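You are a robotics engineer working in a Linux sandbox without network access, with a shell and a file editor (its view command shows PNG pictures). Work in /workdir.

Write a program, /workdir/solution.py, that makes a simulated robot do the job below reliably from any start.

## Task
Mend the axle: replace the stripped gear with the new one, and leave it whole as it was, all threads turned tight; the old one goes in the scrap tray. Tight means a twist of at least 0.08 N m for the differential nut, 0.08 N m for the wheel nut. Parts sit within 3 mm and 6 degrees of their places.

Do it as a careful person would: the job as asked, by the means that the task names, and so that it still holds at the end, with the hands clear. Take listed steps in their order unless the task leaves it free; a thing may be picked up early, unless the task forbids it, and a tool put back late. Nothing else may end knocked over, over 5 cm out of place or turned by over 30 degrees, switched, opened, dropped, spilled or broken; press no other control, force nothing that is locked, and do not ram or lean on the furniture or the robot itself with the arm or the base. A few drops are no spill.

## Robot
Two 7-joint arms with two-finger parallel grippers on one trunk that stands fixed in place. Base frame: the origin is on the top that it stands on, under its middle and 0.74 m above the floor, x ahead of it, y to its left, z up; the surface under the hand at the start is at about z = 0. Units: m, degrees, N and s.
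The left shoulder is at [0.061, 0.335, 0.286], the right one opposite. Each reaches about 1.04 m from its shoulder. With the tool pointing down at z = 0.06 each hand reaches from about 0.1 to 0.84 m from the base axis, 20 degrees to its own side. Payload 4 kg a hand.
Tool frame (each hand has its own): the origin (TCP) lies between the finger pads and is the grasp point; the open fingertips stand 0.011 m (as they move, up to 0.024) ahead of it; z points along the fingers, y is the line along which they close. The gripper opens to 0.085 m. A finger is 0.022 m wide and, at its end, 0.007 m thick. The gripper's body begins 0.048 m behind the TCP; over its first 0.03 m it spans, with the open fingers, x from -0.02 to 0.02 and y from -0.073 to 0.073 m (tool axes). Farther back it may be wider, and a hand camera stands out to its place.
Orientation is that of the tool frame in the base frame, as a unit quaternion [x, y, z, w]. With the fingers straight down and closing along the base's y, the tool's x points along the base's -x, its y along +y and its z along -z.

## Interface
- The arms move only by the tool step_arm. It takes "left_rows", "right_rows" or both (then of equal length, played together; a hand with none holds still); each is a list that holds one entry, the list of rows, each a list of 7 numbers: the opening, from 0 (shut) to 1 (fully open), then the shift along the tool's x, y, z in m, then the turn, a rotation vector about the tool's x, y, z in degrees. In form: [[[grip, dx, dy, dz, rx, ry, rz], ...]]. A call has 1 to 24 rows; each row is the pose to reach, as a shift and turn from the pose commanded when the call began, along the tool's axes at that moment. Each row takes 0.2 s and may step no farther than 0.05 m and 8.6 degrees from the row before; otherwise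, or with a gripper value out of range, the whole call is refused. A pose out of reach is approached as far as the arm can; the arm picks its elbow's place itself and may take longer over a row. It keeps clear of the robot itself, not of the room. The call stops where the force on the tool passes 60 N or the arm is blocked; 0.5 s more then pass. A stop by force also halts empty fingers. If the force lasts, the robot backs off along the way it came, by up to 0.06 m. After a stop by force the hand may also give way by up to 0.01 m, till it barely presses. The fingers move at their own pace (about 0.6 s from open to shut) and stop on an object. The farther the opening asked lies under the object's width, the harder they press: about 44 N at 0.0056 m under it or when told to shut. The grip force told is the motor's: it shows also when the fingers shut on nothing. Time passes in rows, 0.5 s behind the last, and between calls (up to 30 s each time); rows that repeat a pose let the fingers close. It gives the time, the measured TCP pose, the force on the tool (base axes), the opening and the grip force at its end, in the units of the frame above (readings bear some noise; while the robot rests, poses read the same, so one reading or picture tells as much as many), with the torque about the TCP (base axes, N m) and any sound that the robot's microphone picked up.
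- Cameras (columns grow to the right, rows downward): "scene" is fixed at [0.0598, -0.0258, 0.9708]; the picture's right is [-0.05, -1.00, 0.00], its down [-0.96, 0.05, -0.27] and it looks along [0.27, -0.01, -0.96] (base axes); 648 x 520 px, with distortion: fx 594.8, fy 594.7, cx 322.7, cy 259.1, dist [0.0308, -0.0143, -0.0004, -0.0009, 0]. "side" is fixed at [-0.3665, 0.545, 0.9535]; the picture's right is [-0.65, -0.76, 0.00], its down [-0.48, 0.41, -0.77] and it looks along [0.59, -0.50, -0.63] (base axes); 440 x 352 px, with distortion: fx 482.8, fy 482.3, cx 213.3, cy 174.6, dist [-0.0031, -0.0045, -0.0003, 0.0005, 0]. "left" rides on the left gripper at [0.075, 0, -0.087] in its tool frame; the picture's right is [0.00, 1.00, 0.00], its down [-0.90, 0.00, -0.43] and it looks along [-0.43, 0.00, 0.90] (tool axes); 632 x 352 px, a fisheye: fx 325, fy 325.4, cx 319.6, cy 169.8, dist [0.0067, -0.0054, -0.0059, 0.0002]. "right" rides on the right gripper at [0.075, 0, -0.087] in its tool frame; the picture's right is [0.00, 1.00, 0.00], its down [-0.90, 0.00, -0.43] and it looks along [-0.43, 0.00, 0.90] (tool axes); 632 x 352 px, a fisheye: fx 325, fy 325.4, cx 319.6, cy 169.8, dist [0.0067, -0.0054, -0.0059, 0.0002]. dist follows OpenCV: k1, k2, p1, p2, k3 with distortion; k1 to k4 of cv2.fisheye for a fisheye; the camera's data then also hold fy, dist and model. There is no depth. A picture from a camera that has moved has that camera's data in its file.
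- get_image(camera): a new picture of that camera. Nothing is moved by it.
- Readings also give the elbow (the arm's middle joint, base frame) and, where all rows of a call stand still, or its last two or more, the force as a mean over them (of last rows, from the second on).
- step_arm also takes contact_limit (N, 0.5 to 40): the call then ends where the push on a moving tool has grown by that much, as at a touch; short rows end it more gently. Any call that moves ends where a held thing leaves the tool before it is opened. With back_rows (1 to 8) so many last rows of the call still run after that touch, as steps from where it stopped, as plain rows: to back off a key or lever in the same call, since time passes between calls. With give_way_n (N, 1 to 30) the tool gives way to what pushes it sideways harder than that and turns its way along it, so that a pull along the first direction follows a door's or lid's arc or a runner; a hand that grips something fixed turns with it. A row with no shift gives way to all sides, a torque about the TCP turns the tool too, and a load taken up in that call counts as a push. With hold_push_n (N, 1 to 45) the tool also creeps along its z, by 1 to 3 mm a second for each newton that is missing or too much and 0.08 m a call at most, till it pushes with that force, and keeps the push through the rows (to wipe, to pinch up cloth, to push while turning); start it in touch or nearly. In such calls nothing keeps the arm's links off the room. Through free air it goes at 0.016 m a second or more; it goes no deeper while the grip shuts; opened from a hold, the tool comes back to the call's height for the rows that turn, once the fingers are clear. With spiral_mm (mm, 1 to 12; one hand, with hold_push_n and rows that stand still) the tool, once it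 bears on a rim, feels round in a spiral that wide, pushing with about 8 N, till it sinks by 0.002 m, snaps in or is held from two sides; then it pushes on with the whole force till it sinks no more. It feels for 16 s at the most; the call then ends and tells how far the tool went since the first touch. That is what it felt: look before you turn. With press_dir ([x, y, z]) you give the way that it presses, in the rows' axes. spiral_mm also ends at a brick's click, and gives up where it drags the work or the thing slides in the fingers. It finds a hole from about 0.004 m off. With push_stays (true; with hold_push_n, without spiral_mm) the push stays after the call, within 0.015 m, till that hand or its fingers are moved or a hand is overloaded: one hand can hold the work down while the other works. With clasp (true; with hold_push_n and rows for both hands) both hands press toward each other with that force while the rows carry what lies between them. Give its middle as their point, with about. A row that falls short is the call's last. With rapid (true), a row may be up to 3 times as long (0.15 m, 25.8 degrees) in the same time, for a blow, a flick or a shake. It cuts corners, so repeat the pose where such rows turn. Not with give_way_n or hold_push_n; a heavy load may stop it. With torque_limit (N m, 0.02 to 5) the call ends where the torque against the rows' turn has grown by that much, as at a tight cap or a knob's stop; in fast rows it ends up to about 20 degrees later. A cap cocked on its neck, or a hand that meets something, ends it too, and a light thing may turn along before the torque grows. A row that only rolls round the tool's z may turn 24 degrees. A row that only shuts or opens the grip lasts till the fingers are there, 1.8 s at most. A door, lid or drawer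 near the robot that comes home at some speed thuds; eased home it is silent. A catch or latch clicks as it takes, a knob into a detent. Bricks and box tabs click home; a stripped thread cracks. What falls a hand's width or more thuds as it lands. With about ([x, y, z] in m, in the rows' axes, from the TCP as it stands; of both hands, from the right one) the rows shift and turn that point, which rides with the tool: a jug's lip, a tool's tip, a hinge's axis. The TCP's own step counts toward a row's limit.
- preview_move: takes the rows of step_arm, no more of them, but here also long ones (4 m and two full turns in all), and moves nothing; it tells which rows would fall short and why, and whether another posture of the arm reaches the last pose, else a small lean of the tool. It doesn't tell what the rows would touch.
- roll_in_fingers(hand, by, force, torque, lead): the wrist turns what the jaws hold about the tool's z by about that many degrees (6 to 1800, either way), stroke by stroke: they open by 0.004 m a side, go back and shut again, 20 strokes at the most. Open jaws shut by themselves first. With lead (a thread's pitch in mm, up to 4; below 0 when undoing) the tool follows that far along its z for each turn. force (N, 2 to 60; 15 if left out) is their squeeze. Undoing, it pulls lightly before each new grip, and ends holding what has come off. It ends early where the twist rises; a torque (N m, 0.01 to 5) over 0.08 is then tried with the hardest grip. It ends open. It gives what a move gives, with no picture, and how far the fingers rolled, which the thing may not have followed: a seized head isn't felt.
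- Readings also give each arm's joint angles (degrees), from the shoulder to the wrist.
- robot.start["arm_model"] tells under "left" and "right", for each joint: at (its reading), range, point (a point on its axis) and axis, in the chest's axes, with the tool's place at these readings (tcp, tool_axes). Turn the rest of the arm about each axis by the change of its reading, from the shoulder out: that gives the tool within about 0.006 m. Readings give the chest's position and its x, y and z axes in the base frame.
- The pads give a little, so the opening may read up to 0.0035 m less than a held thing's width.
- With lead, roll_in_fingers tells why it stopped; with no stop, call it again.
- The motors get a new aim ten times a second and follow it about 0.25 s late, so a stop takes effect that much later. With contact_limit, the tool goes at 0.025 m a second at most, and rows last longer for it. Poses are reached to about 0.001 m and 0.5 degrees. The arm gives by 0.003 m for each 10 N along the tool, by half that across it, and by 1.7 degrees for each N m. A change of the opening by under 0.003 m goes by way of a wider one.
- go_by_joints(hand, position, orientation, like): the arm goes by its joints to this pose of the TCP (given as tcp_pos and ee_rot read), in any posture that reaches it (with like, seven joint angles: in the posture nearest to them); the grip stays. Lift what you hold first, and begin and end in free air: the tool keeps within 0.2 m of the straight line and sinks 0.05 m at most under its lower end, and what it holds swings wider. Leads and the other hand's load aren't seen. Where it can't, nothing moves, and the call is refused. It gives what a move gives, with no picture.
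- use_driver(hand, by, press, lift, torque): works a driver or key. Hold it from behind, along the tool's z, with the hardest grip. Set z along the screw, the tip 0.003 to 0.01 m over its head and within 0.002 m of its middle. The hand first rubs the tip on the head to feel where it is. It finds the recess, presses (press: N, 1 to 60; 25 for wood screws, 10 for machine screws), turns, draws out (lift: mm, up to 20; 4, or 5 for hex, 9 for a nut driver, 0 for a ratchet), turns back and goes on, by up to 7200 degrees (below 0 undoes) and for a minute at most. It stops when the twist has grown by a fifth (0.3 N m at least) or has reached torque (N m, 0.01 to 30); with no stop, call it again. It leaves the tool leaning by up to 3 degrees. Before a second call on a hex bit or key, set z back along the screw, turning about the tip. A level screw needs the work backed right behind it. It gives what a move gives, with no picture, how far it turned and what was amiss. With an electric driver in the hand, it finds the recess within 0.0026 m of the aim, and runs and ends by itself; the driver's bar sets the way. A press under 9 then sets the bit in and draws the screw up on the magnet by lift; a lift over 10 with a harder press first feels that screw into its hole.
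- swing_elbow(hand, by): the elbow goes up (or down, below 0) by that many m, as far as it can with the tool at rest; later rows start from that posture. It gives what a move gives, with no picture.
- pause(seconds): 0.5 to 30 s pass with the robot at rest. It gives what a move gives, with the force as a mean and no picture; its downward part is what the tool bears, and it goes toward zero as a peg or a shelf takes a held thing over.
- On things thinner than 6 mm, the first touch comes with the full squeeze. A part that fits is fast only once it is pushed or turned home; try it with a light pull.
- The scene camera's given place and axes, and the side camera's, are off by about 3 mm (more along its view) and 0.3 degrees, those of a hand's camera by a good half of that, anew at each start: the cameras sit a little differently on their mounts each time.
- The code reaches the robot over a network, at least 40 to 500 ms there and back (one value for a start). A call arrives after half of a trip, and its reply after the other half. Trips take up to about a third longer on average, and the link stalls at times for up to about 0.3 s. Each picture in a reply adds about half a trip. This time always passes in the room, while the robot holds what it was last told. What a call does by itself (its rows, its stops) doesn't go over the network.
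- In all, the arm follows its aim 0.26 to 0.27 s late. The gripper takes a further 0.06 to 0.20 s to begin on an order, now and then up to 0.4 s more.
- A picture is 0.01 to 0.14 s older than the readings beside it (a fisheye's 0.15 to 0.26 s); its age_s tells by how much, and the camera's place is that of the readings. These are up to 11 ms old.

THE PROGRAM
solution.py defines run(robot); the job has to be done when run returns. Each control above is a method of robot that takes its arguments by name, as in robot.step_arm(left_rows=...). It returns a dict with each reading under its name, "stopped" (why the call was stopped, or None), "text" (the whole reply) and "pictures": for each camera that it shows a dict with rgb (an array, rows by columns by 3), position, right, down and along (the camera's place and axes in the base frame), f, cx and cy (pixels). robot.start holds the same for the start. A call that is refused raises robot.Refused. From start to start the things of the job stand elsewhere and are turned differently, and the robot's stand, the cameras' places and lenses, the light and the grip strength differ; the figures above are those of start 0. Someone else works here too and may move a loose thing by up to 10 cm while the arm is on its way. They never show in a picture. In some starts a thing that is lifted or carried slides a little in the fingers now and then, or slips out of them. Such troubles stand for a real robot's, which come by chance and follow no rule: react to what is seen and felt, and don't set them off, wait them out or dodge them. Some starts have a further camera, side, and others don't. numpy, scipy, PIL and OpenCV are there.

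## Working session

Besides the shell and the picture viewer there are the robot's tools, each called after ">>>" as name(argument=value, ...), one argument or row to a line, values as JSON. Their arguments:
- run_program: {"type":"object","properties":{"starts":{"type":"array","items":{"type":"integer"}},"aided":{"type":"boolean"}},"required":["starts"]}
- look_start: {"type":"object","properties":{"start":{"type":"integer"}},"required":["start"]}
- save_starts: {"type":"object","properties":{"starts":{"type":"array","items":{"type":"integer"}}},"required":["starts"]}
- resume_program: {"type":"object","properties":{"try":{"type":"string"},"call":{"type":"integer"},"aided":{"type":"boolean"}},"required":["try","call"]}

Start 0 reads:
clock: 0.0
left_tcp_pos: [0.3501, 0.1379, 0.3956]
left_ee_rot: [0.0, 1.0, 0.0, 0.0]
left_force: [0.3, 0.3, 0.0]
left_moment: [0.0, 0.0, -0.03]
left_finger_gap: 0.0851
left_gripper_force: 0.1
left_joint angles: [7.4, 6.1, -29.5, 84.6, 3.0, 90.0, 143.3]
left_elbow: [0.1026, 0.3339, 0.7023]
right_tcp_pos: [0.47, -0.273, 0.3306]
right_ee_rot: [0.0, 1.0, 0.0, 0.0]
right_force: [0.4, -0.5, -0.5]
right_moment: [-0.02, -0.02, 0.01]
right_finger_gap: 0.0852
right_gripper_force: 0.0
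right_joint angles: [-30.0, 22.6, -55.9, 84.1, 18.7, 83.1, 154.0]
right_elbow: [0.1891, -0.4157, 0.6763]
chest position: [0.0001, 0.0, 0.2857]
chest axes: [[1.0, 0.0004, 0.0], [-0.0004, 1.0, 0.0], [0.0, 0.0, 1.0]]
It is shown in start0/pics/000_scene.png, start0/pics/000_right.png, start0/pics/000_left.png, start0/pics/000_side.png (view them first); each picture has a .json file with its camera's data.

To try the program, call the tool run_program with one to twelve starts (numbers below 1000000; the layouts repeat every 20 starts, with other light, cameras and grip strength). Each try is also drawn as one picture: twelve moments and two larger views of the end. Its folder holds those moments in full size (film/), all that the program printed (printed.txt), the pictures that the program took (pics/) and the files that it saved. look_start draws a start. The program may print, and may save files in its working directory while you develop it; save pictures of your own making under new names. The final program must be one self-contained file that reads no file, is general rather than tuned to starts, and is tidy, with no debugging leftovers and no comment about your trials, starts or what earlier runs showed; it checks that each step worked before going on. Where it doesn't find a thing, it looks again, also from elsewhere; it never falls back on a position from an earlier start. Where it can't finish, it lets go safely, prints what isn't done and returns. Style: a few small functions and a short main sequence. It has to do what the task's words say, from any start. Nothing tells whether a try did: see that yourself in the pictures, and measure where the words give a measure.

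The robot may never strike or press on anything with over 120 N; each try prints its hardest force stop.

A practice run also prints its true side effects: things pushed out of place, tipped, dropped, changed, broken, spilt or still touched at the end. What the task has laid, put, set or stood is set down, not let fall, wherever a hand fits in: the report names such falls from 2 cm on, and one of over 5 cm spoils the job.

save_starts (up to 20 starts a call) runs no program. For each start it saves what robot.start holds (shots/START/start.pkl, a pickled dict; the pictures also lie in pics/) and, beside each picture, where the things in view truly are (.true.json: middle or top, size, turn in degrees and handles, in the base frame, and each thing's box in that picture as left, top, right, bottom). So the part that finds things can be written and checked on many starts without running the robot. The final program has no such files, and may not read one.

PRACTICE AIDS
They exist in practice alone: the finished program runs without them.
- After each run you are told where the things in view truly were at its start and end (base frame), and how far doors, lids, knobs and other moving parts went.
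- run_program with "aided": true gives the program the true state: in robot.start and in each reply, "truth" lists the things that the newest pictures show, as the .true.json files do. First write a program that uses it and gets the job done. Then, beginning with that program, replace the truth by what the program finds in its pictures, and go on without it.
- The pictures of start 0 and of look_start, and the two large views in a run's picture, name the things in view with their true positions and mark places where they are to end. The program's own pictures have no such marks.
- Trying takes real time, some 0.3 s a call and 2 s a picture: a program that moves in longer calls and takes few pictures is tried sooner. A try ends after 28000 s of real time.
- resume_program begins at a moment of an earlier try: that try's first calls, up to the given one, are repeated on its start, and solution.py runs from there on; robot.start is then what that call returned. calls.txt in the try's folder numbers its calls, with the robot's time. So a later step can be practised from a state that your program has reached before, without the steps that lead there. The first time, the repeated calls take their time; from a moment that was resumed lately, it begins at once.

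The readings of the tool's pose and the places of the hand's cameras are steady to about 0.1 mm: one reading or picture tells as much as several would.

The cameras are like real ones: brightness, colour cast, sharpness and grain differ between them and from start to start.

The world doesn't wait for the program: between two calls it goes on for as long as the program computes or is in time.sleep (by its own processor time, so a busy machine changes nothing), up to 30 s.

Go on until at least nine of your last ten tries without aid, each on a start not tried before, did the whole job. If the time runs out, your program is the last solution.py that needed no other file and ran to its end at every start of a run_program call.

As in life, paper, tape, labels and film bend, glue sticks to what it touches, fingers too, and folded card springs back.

```bash
cd /workdir; ls -laR . | head -50; cat start0/pics/*.json; nproc; free -g; python3 -c "import cv2, scipy, numpy; print(cv2.__version__, scipy.__version__, numpy.__version__)"; pip list 2>/dev/null
```

```text
.:
total 16
drwxr-xr-x  4 agent agent 4096 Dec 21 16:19 .
drwxr-xr-x 22 root  root  4096 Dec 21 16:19 ..
drwxr-xr-x  2 agent agent 4096 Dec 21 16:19 pics
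drwxr-xr-x  3 agent agent 4096 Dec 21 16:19 start0

./pics:
total 8
drwxr-xr-x 2 agent agent 4096 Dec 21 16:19 .
drwxr-xr-x 4 agent agent 4096 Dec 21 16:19 ..

./start0:
total 12
drwxr-xr-x 3 agent agent 4096 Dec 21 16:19 .
drwxr-xr-x 4 agent agent 4096 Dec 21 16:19 ..
drwxr-xr-x 2 agent agent 4096 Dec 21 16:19 pics

./start0/pics:
total 1236
drwxr-xr-x 2 agent agent   4096 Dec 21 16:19 .
drwxr-xr-x 3 agent agent   4096 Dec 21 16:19 ..
-rw-r--r-- 1 agent agent    270 Jan  1  1970 000_left.json
-rw-r--r-- 1 agent agent 308578 Jan  1  1970 000_left.png
-rw-r--r-- 1 agent agent    274 Jan  1  1970 000_right.json
-rw-r--r-- 1 agent agent 273993 Jan  1  1970 000_right.png
-rw-r--r-- 1 agent agent    280 Jan  1  1970 000_scene.json
-rw-r--r-- 1 agent agent 429581 Jan  1  1970 000_scene.png
-rw-r--r-- 1 agent agent    278 Jan  1  1970 000_side.json
-rw-r--r-- 1 agent agent 225135 Jan  1  1970 000_side.png
{"position": [0.2745, 0.1376, 0.4835], "right": [-0.002, 1.0, -0.0006], "down": [0.9027, 0.002, 0.4303], "along": [0.4303, 0.0004, -0.9027], "f": 325.0, "cx": 319.6, "cy": 169.8, "fy": 325.4, "dist": [0.0067, -0.0054, -0.0059, 0.0002], "model": "fisheye", "age_s": 0.23}{"position": [0.3945, -0.2732, 0.4181], "right": [-0.0016, 1.0, -0.0004], "down": [0.9026, 0.0017, 0.4303], "along": [0.4303, 0.0003, -0.9026], "f": 325.0, "cx": 319.6, "cy": 169.8, "fy": 325.4, "dist": [0.0067, -0.0054, -0.0059, 0.0002], "model": "fisheye", "age_s": 0.237}{"position": [0.0598, -0.0258, 0.9708], "right": [-0.0491, -0.9988, 0.0], "down": [-0.9609, 0.0472, -0.2727], "along": [0.2724, -0.0134, -0.9621], "f": 594.8, "cx": 322.7, "cy": 259.1, "fy": 594.7, "dist": [0.0308, -0.0143, -0.0004, -0.0009, 0], "model": "radial", "age_s": 0.087}{"position": [-0.3665, 0.545, 0.9535], "right": [-0.6516, -0.7586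, 0.0], "down": [-0.4813, 0.4134, -0.773], "along": [0.5863, -0.5037, -0.6344], "f": 482.8, "cx": 213.3, "cy": 174.6, "fy": 482.3, "dist": [-0.0031, -0.0045, -0.0003, 0.0005, 0], "model": "radial", "age_s": 0.078}2
               total        used        free      shared  buff/cache   available
Mem:               3           0           3           0           0           3
Swap:              0           0           0
4.12.0 1.16.1 2.3.5
```

View /workdir/start0/pics/000_scene.png

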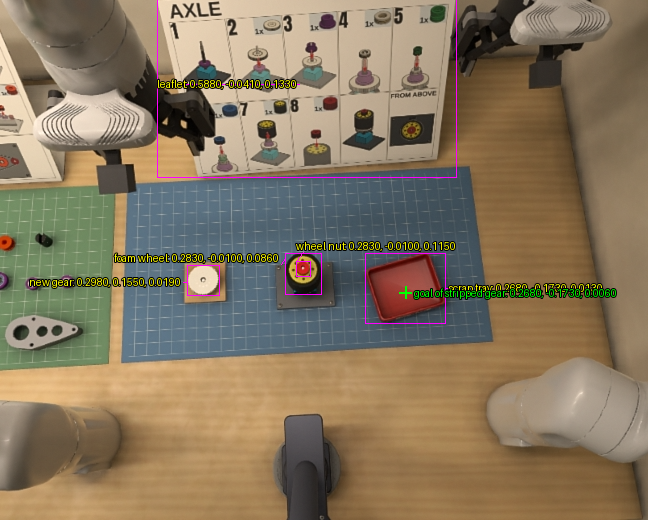

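View /workdir/start0/pics/000_right.png

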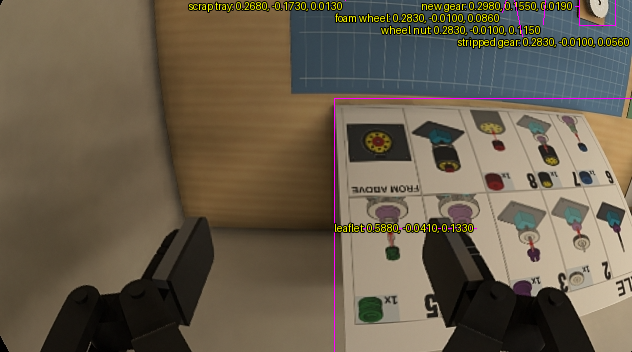

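View /workdir/start0/pics/000_left.png

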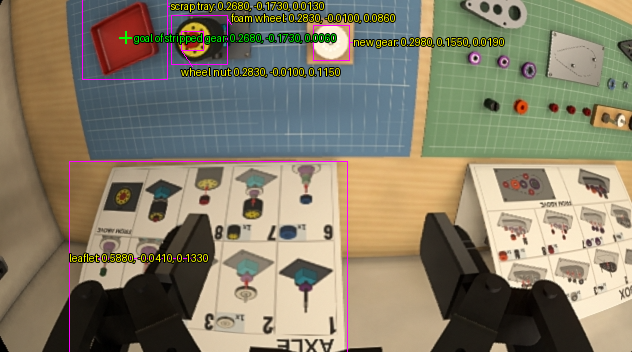

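View /workdir/start0/pics/000_side.png

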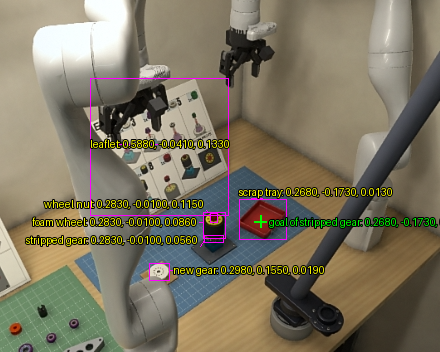

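>>> save_starts(
  starts=[0,1,2,3,4,5,6,7,8,9,10,11,12,13,14,15,16,17,18,19],
)

```text
shots/0: start.pkl, pics/000_scene.true.json, pics/000_right.true.json, pics/000_left.true.json, pics/000_side.true.json
shots/1: start.pkl, pics/000_scene.true.json, pics/000_right.true.json, pics/000_left.true.json, pics/000_side.true.json
shots/2: start.pkl, pics/000_scene.true.json, pics/000_right.true.json, pics/000_left.true.json, pics/000_side.true.json
shots/3: start.pkl, pics/000_scene.true.json, pics/000_right.true.json, pics/000_left.true.json, pics/000_side.true.json
shots/4: start.pkl, pics/000_scene.true.json, pics/000_right.true.json, pics/000_left.true.json, pics/000_side.true.json
shots/5: start.pkl, pics/000_scene.true.json, pics/000_right.true.json, pics/000_left.true.json, pics/000_side.true.json
shots/6: start.pkl, pics/000_scene.true.json, pics/000_right.true.json, pics/000_left.true.json, pics/000_side.true.json
shots/7: start.pkl, pics/000_scene.true.json, pics/000_right.true.json, pics/000_left.true.json, pics/000_side.true.json
shots/8: start.pkl, pics/000_scene.true.json, pics/000_right.true.json, pics/000_left.true.json, pics/000_side.true.json
shots/9: start.pkl, pics/000_scene.true.json, pics/000_right.true.json, pics/000_left.true.json, pics/000_side.true.json
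shots/10: start.pkl, pics/000_scene.true.json, pics/000_right.true.json, pics/000_left.true.json, pics/000_side.true.json
shots/11: start.pkl, pics/000_scene.true.json, pics/000_right.true.json, pics/000_left.true.json, pics/000_side.true.json
shots/12: start.pkl, pics/000_scene.true.json, pics/000_right.true.json, pics/000_left.true.json, pics/000_side.true.json
shots/13: start.pkl, pics/000_scene.true.json, pics/000_right.true.json, pics/000_left.true.json, pics/000_side.true.json
shots/14: start.pkl, pics/000_scene.true.json, pics/000_right.true.json, pics/000_left.true.json, pics/000_side.true.json
shots/15: start.pkl, pics/000_scene.true.json, pics/000_right.true.json, pics/000_left.true.json, pics/000_side.true.json
shots/16: start.pkl, pics/000_scene.true.json, pics/000_right.true.json, pics/000_left.true.json, pics/000_side.true.json
shots/17: start.pkl, pics/000_scene.true.json, pics/000_right.true.json, pics/000_left.true.json, pics/000_side.true.json
shots/18: start.pkl, pics/000_scene.true.json, pics/000_right.true.json, pics/000_left.true.json, pics/000_side.true.json
shots/19: start.pkl, pics/000_scene.true.json, pics/000_right.true.json, pics/000_left.true.json, pics/000_side.true.json
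```

```bash
cd /workdir; ls shots/0/pics; for f in shots/0/pics/*.true.json; do echo $f; cat $f; echo; done; python3 -c "
import pickle
d=pickle.load(open('shots/0/start.pkl','rb'))
for k,v in d.items():
    if k=='pictures':
        for c,p in v.items(): print(c,{a:(b if a!='rgb' else b.shape) for a,b in p.items()})
    else: print(k,':',v)
"
```

```text
000_left.json
000_left.png
000_left.true.json
000_right.json
000_right.png
000_right.true.json
000_scene.json
000_scene.png
000_scene.true.json
000_side.json
000_side.png
000_side.true.json
shots/0/pics/000_left.true.json
{"time_s": 0.0, "things": [{"name": "new gear", "centre": [0.298, 0.155, 0.019], "size": [0.049, 0.049, 0.008], "yaw": -90.0, "tilt": 0, "foot_top_z": [0.015, 0.023], "box": [313, 25, 349, 60]}, {"name": "foam wheel", "centre": [0.283, -0.01, 0.086], "size": [0.054, 0.054, 0.044], "yaw": -90.0, "tilt": 0, "foot_top_z": [0.064, 0.108], "box": [171, 15, 227, 64]}, {"name": "wheel nut", "centre": [0.283, -0.01, 0.115], "size": [0.02, 0.02, 0.012], "yaw": -90.0, "tilt": 0, "foot_top_z": [0.109, 0.121], "box": [181, 31, 203, 50]}, {"name": "stripped gear", "centre": [0.283, -0.01, 0.056], "size": [0.049, 0.049, 0.008], "yaw": -90.0, "tilt": 0, "foot_top_z": [0.052, 0.06]}, {"name": "scrap tray", "top": [0.268, -0.173, 0.006], "size": [0.1, 0.08], "yaw": 103.0}, {"name": "leaflet", "centre": [0.588, -0.041, 0.133], "size": [0.42, 0.193, 0.265], "yaw": -89.0, "tilt": 0, "foot_top_z": [0.0, 0.265], "box": [69, 161, 347, 360]}, {"name": "scrap tray", "centre": [0.268, -0.173, 0.013], "size": [0.11, 0.09, 0.022], "yaw": -77.0, "tilt": 0, "foot_top_z": [0.002, 0.024], "box": [82, -3, 167, 79]}]}
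shots/0/pics/000_right.true.json
{"time_s": 0.0, "things": [{"name": "new gear", "centre": [0.298, 0.155, 0.019], "size": [0.049, 0.049, 0.008], "yaw": -90.0, "tilt": 0, "foot_top_z": [0.015, 0.023], "box": [579, -22, 615, 25]}, {"name": "foam wheel", "centre": [0.283, -0.01, 0.086], "size": [0.054, 0.054, 0.044], "yaw": -90.0, "tilt": 0, "foot_top_z": [0.064, 0.108], "box": [506, -82, 587, -1]}, {"name": "wheel nut", "centre": [0.283, -0.01, 0.115], "size": [0.02, 0.02, 0.012], "yaw": -90.0, "tilt": 0, "foot_top_z": [0.109, 0.121], "box": [547, -59, 577, -27]}, {"name": "stripped gear", "centre": [0.283, -0.01, 0.056], "size": [0.049, 0.049, 0.008], "yaw": -90.0, "tilt": 0, "foot_top_z": [0.052, 0.06], "box": [510, -60, 535, -19]}, {"name": "scrap tray", "top": [0.268, -0.173, 0.006], "size": [0.1, 0.08], "yaw": 103.0}, {"name": "leaflet", "centre": [0.588, -0.041, 0.133], "size": [0.42, 0.193, 0.265], "yaw": -89.0, "tilt": 0, "foot_top_z": [0.0, 0.265], "box": [334, 98, 663, 359]}, {"name": "scrap tray", "centre": [0.268, -0.173, 0.013], "size": [0.11, 0.09, 0.022], "yaw": -77.0, "tilt": 0, "foot_top_z": [0.002, 0.024], "box": [349, -113, 458, -19]}]}
shots/0/pics/000_scene.true.json
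{"time_s": 0.0, "things": [{"name": "new gear", "centre": [0.298, 0.155, 0.019], "size": [0.049, 0.049, 0.008], "yaw": -90.0, "tilt": 0, "foot_top_z": [0.015, 0.023], "box": [187, 265, 219, 295]}, {"name": "foam wheel", "centre": [0.283, -0.01, 0.086], "size": [0.054, 0.054, 0.044], "yaw": -90.0, "tilt": 0, "foot_top_z": [0.064, 0.108], "box": [285, 253, 321, 294]}, {"name": "wheel nut", "centre": [0.283, -0.01, 0.115], "size": [0.02, 0.02, 0.012], "yaw": -90.0, "tilt": 0, "foot_top_z": [0.109, 0.121], "box": [296, 261, 310, 276]}, {"name": "stripped gear", "centre": [0.283, -0.01, 0.056], "size": [0.049, 0.049, 0.008], "yaw": -90.0, "tilt": 0, "foot_top_z": [0.052, 0.06]}, {"name": "scrap tray", "top": [0.268, -0.173, 0.006], "size": [0.1, 0.08], "yaw": 103.0}, {"name": "leaflet", "centre": [0.588, -0.041, 0.133], "size": [0.42, 0.193, 0.265], "yaw": -89.0, "tilt": 0, "foot_top_z": [0.0, 0.265], "box": [157, -3, 456, 177]}, {"name": "scrap tray", "centre": [0.268, -0.173, 0.013], "size": [0.11, 0.09, 0.022], "yaw": -77.0, "tilt": 0, "foot_top_z": [0.002, 0.024], "box": [365, 253, 445, 323]}]}
shots/0/pics/000_side.true.json
{"time_s": 0.0, "things": [{"name": "new gear", "centre": [0.298, 0.155, 0.019], "size": [0.049, 0.049, 0.008], "yaw": -90.0, "tilt": 0, "foot_top_z": [0.015, 0.023], "box": [149, 263, 169, 280]}, {"name": "foam wheel", "centre": [0.283, -0.01, 0.086], "size": [0.054, 0.054, 0.044], "yaw": -90.0, "tilt": 0, "foot_top_z": [0.064, 0.108], "box": [203, 212, 225, 238]}, {"name": "wheel nut", "centre": [0.283, -0.01, 0.115], "size": [0.02, 0.02, 0.012], "yaw": -90.0, "tilt": 0, "foot_top_z": [0.109, 0.121], "box": [210, 213, 217, 222]}, {"name": "stripped gear", "centre": [0.283, -0.01, 0.056], "size": [0.049, 0.049, 0.008], "yaw": -90.0, "tilt": 0, "foot_top_z":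 [0.052, 0.06], "box": [204, 235, 223, 242]}, {"name": "scrap tray", "top": [0.268, -0.173, 0.006], "size": [0.1, 0.08], "yaw": 103.0}, {"name": "leaflet", "centre": [0.588, -0.041, 0.133], "size": [0.42, 0.193, 0.265], "yaw": -89.0, "tilt": 0, "foot_top_z": [0.0, 0.265], "box": [90, 78, 228, 215]}, {"name": "scrap tray", "centre": [0.268, -0.173, 0.013], "size": [0.11, 0.09, 0.022], "yaw": -77.0, "tilt": 0, "foot_top_z": [0.002, 0.024], "box": [239, 199, 286, 239]}]}
stopped : None
text : clock: 0.0
left_tcp_pos: [0.3501, 0.1379, 0.3956]
left_ee_rot: [0.0, 1.0, 0.0, 0.0]
left_force: [0.3, 0.3, 0.0]
left_moment: [0.0, 0.0, -0.03]
left_finger_gap: 0.0851
left_gripper_force: 0.1
left_joint angles: [7.4, 6.1, -29.5, 84.6, 3.0, 90.0, 143.3]
left_elbow: [0.1026, 0.3339, 0.7023]
right_tcp_pos: [0.47, -0.273, 0.3306]
right_ee_rot: [0.0, 1.0, 0.0, 0.0]
right_force: [0.4, -0.5, -0.5]
right_moment: [-0.02, -0.02, 0.01]
right_finger_gap: 0.0852
right_gripper_force: 0.0
right_joint angles: [-30.0, 22.6, -55.9, 84.1, 18.7, 83.1, 154.0]
right_elbow: [0.1891, -0.4157, 0.6763]
chest position: [0.0001, 0.0, 0.2857]
chest axes: [[1.0, 0.0004, 0.0], [-0.0004, 1.0, 0.0], [0.0, 0.0, 1.0]]
clock : 0.0
left_tcp_pos : [0.3501, 0.1379, 0.3956]
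left_ee_rot : [0.0, 1.0, 0.0, 0.0]
left_force : [0.3, 0.3, 0.0]
left_moment : [0.0, 0.0, -0.03]
left_finger_gap : 0.0851
left_gripper_force : 0.1
left_joint angles : [7.4, 6.1, -29.5, 84.6, 3.0, 90.0, 143.3]
left_elbow : [0.1026, 0.3339, 0.7023]
right_tcp_pos : [0.47, -0.273, 0.3306]
right_ee_rot : [0.0, 1.0, 0.0, 0.0]
right_force : [0.4, -0.5, -0.5]
right_moment : [-0.02, -0.02, 0.01]
right_finger_gap : 0.0852
right_gripper_force : 0.0
right_joint angles : [-30.0, 22.6, -55.9, 84.1, 18.7, 83.1, 154.0]
right_elbow : [0.1891, -0.4157, 0.6763]
chest position : [0.0001, 0.0, 0.2857]
chest axes : [[1.0, 0.0004, 0.0], [-0.0004, 1.0, 0.0], [0.0, 0.0, 1.0]]
scene {'position': array([ 0.0598, -0.0258,  0.9708]), 'right': array([-0.0491, -0.9988,  0.    ]), 'down': array([-0.9609,  0.0472, -0.2727]), 'along': array([ 0.2724, -0.0134, -0.9621]), 'f': 594.8, 'cx': 322.7, 'cy': 259.1, 'fy': 594.7, 'dist': array([ 0.0308, -0.0143, -0.0004, -0.0009,  0.    ]), 'model': 'radial', 'age_s': 0.087, 'rgb': (520, 648, 3)}
right {'position': array([ 0.3945, -0.2732,  0.4181]), 'right': array([-1.6e-03,  1.0e+00, -4.0e-04]), 'down': array([0.9026, 0.0017, 0.4303]), 'along': array([ 4.303e-01,  3.000e-04, -9.026e-01]), 'f': 325.0, 'cx': 319.6, 'cy': 169.8, 'fy': 325.4, 'dist': array([ 0.0067, -0.0054, -0.0059,  0.0002]), 'model': 'fisheye', 'age_s': 0.237, 'rgb': (352, 632, 3)}
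left {'position': array([0.2745, 0.1376, 0.4835]), 'right': array([-2.e-03,  1.e+00, -6.e-04]), 'down': array([0.9027, 0.002 , 0.4303]), 'along': array([ 4.303e-01,  4.000e-04, -9.027e-01]), 'f': 325.0, 'cx': 319.6, 'cy': 169.8, 'fy': 325.4, 'dist': array([ 0.0067, -0.0054, -0.0059,  0.0002]), 'model': 'fisheye', 'age_s': 0.23, 'rgb': (352, 632, 3)}
side {'position': array([-0.3665,  0.545 ,  0.9535]), 'right': array([-0.6516, -0.7586,  0.    ]), 'down': array([-0.4813,  0.4134, -0.773 ]), 'along': array([ 0.5863, -0.5037, -0.6344]), 'f': 482.8, 'cx': 213.3, 'cy': 174.6, 'fy': 482.3, 'dist': array([-0.0031, -0.0045, -0.0003,  0.0005,  0.    ]), 'model': 'radial', 'age_s': 0.078, 'rgb': (352, 440, 3)}
arm_model : {'left': {'at': [7.37, 6.1, -29.46, 84.63, 3.0, 90.05, 143.28], 'range': [[-175.0, 175.0], [-126.0, 126.0], [-175.0, 175.0], [2.0, 145.0], [-175.0, 175.0], [-117.0, 117.0], [-175.0, 175.0]], 'point': [[0.06, 0.33, -0.1283], [0.0607, 0.3353, 0.0], [0.0837, 0.3388, 0.2092], [0.1021, 0.3308, 0.4187], [0.2654, 0.2012, 0.4193], [0.3502, 0.1377, 0.4194], [0.3501, 0.1376, 0.2519]], 'axis': [[0.0, 0.0, -1.0], [0.1283, 0.9917, 0.0], [0.1054, -0.0136, 0.9943], [0.5968, 0.8007, -0.0523], [0.8018, -0.5975, 0.0009], [0.5975, 0.8018, 0.0001], [0.0001, 0.0, -1.0]], 'slides': [False, False, False, False, False, False, False], 'tcp': [0.3501, 0.1376, 0.1099], 'tool_axes': [[-1.0, -0.0004, -0.0001], [-0.0004, 1.0, 0.0], [0.0001, 0.0, -1.0]]}, 'right': {'at': [-30.03, 22.64, -55.87, 84.14, 18.73, 83.07, 154.01], 'range': [[-175.0, 175.0], [-126.0, 126.0], [-175.0, 175.0], [2.0, 145.0], [-175.0, 175.0], [-117.0, 117.0], [-175.0, 175.0]], 'point': [[0.06, -0.33, -0.1283], [0.0573, -0.3347, 0.0], [0.1242, -0.3807, 0.1942], [0.1919, -0.4157, 0.3904], [0.3754, -0.3194, 0.3673], [0.4699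, -0.2732, 0.3545], [0.4698, -0.273, 0.187]], 'axis': [[0.0, 0.0, 1.0], [0.5005, 0.8657, 0.0], [-0.3333, 0.1927, -0.9229], [-0.3806, 0.8681, 0.3187], [-0.8921, -0.4354, 0.1207], [-0.4386, 0.8987, -0.0002], [-0.0001, 0.0001, 1.0]], 'slides': [False, False, False, False, False, False, False], 'tcp': [0.4698, -0.273, 0.045], 'tool_axes': [[-1.0, -0.0003, -0.0001], [-0.0003, 1.0, -0.0001], [0.0001, -0.0001, -1.0]]}}
```

```bash
cd /workdir; python3 -c "
import pickle, numpy as np, cv2
ims=[]
for s in range(20):
    d=pickle.load(open(f'shots/{s}/start.pkl','rb'))
    print(s,{c:p['rgb'].shape[:2] for c,p in d['pictures'].items()}, d['left_tcp_pos'],d['right_tcp_pos'], d['pictures']['scene']['position'])
    im=cv2.resize(d['pictures']['scene']['rgb'],(648,520))[:,:,::-1].copy()
    cv2.putText(im,str(s),(10,40),0,1.2,(0,255,255),2)
    ims.append(im)
for k in range(0,20,6):
    t=ims[k:k+6]
    while len(t)<6: t.append(np.zeros_like(t[0]))
    cv2.imwrite(f'/tmp/m{k}.png',np.vstack([np.hstack(t[:3]),np.hstack(t[3:])]))
"
```

```text
0 {'scene': (520, 648), 'right': (352, 632), 'left': (352, 632), 'side': (352, 440)} [0.3501, 0.1379, 0.3956] [0.47, -0.273, 0.3306] [ 0.0598 -0.0258  0.9708]
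1 {'scene': (520, 648), 'right': (352, 632), 'left': (352, 632), 'side': (352, 440)} [0.4272, 0.1699, 0.3464] [0.4211, -0.1846, 0.3802] [ 0.0506 -0.0093  0.9803]
2 {'scene': (520, 648), 'right': (352, 632), 'left': (352, 632), 'side': (352, 440)} [0.3505, 0.1366, 0.3953] [0.4195, -0.188, 0.3879] [ 0.0552 -0.0672  0.9674]
3 {'scene': (520, 648), 'right': (352, 632), 'left': (352, 632), 'side': (352, 440)} [0.4287, 0.4046, 0.3554] [0.4539, -0.0725, 0.3688] [-0.285  -0.3142  0.8329]
4 {'scene': (520, 648), 'right': (352, 632), 'left': (352, 632), 'side': (352, 440)} [0.3364, 0.1685, 0.3925] [0.3667, -0.0848, 0.376] [ 0.0091 -0.17    0.9465]
5 {'scene': (520, 648), 'right': (352, 632), 'left': (352, 632), 'side': (352, 440)} [0.4573, 0.2935, 0.3197] [0.3692, -0.0709, 0.3604] [0.3814 0.0154 0.9826]
6 {'scene': (520, 648), 'right': (352, 632), 'left': (352, 632), 'side': (352, 440)} [0.3979, 0.2316, 0.3077] [0.4392, -0.1366, 0.3001] [ 0.0066 -0.0865  0.9571]
7 {'scene': (520, 648), 'right': (352, 632), 'left': (352, 632), 'side': (352, 440)} [0.336, 0.1693, 0.3759] [0.3679, -0.0771, 0.3949] [0.0212 0.0539 0.9981]
8 {'scene': (520, 648), 'right': (352, 632), 'left': (352, 632), 'side': (352, 440)} [0.4257, 0.1737, 0.3693] [0.4205, -0.186, 0.3227] [-0.0264  0.1066  0.9317]
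9 {'scene': (520, 648), 'right': (352, 632), 'left': (352, 632), 'side': (352, 440)} [0.33, 0.1804, 0.3732] [0.3665, -0.0845, 0.3886] [ 0.104  -0.0234  0.9609]
10 {'scene': (520, 648), 'right': (352, 632), 'left': (352, 632), 'side': (352, 440)} [0.4415, 0.1281, 0.3041] [0.3537, -0.1284, 0.3973] [0.1183 0.2351 0.9445]
11 {'scene': (520, 648), 'right': (352, 632), 'left': (352, 632), 'side': (352, 440)} [0.4192, 0.1895, 0.3439] [0.4243, -0.1765, 0.3183] [0.0617 0.0024 0.9583]
12 {'scene': (520, 648), 'right': (352, 632), 'left': (352, 632), 'side': (352, 440)} [0.3987, 0.2291, 0.3023] [0.4381, -0.1401, 0.3496] [ 0.0016 -0.1416  0.9626]
13 {'scene': (520, 648), 'right': (352, 632), 'left': (352, 632), 'side': (352, 440)} [0.3554, 0.1244, 0.4054] [0.3538, -0.1285, 0.3958] [-0.0133  0.0103  0.9417]
14 {'scene': (520, 648), 'right': (352, 632), 'left': (352, 632), 'side': (352, 440)} [0.3365, 0.1683, 0.3598] [0.3446, -0.151, 0.3868] [0.0136 0.0114 0.9586]
15 {'scene': (520, 648), 'right': (352, 632), 'left': (352, 632), 'side': (352, 440)} [0.4361, 0.3245, 0.3953] [0.4554, -0.0645, 0.364] [-0.024   0.1616  1.0194]
16 {'scene': (520, 648), 'right': (352, 632), 'left': (352, 632), 'side': (352, 440)} [0.4022, 0.223, 0.3307] [0.3623, -0.101, 0.4037] [0.0426 0.012  0.9711]
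17 {'scene': (520, 648), 'right': (352, 632), 'left': (352, 632), 'side': (352, 440)} [0.3588, 0.1137, 0.3701] [0.4299, -0.163, 0.3546] [ 0.028  -0.0906  0.9762]
18 {'scene': (520, 648), 'right': (352, 632), 'left': (352, 632), 'side': (352, 440)} [0.3341, 0.1729, 0.369] [0.409, -0.2109, 0.3715] [ 0.0611 -0.1472  0.9481]
19 {'scene': (520, 648), 'right': (352, 632), 'left': (352, 632), 'side': (352, 440)} [0.3787, 0.2606, 0.3309] [0.3695, -0.0706, 0.3514] [-0.1217  0.1222  0.9714]
```

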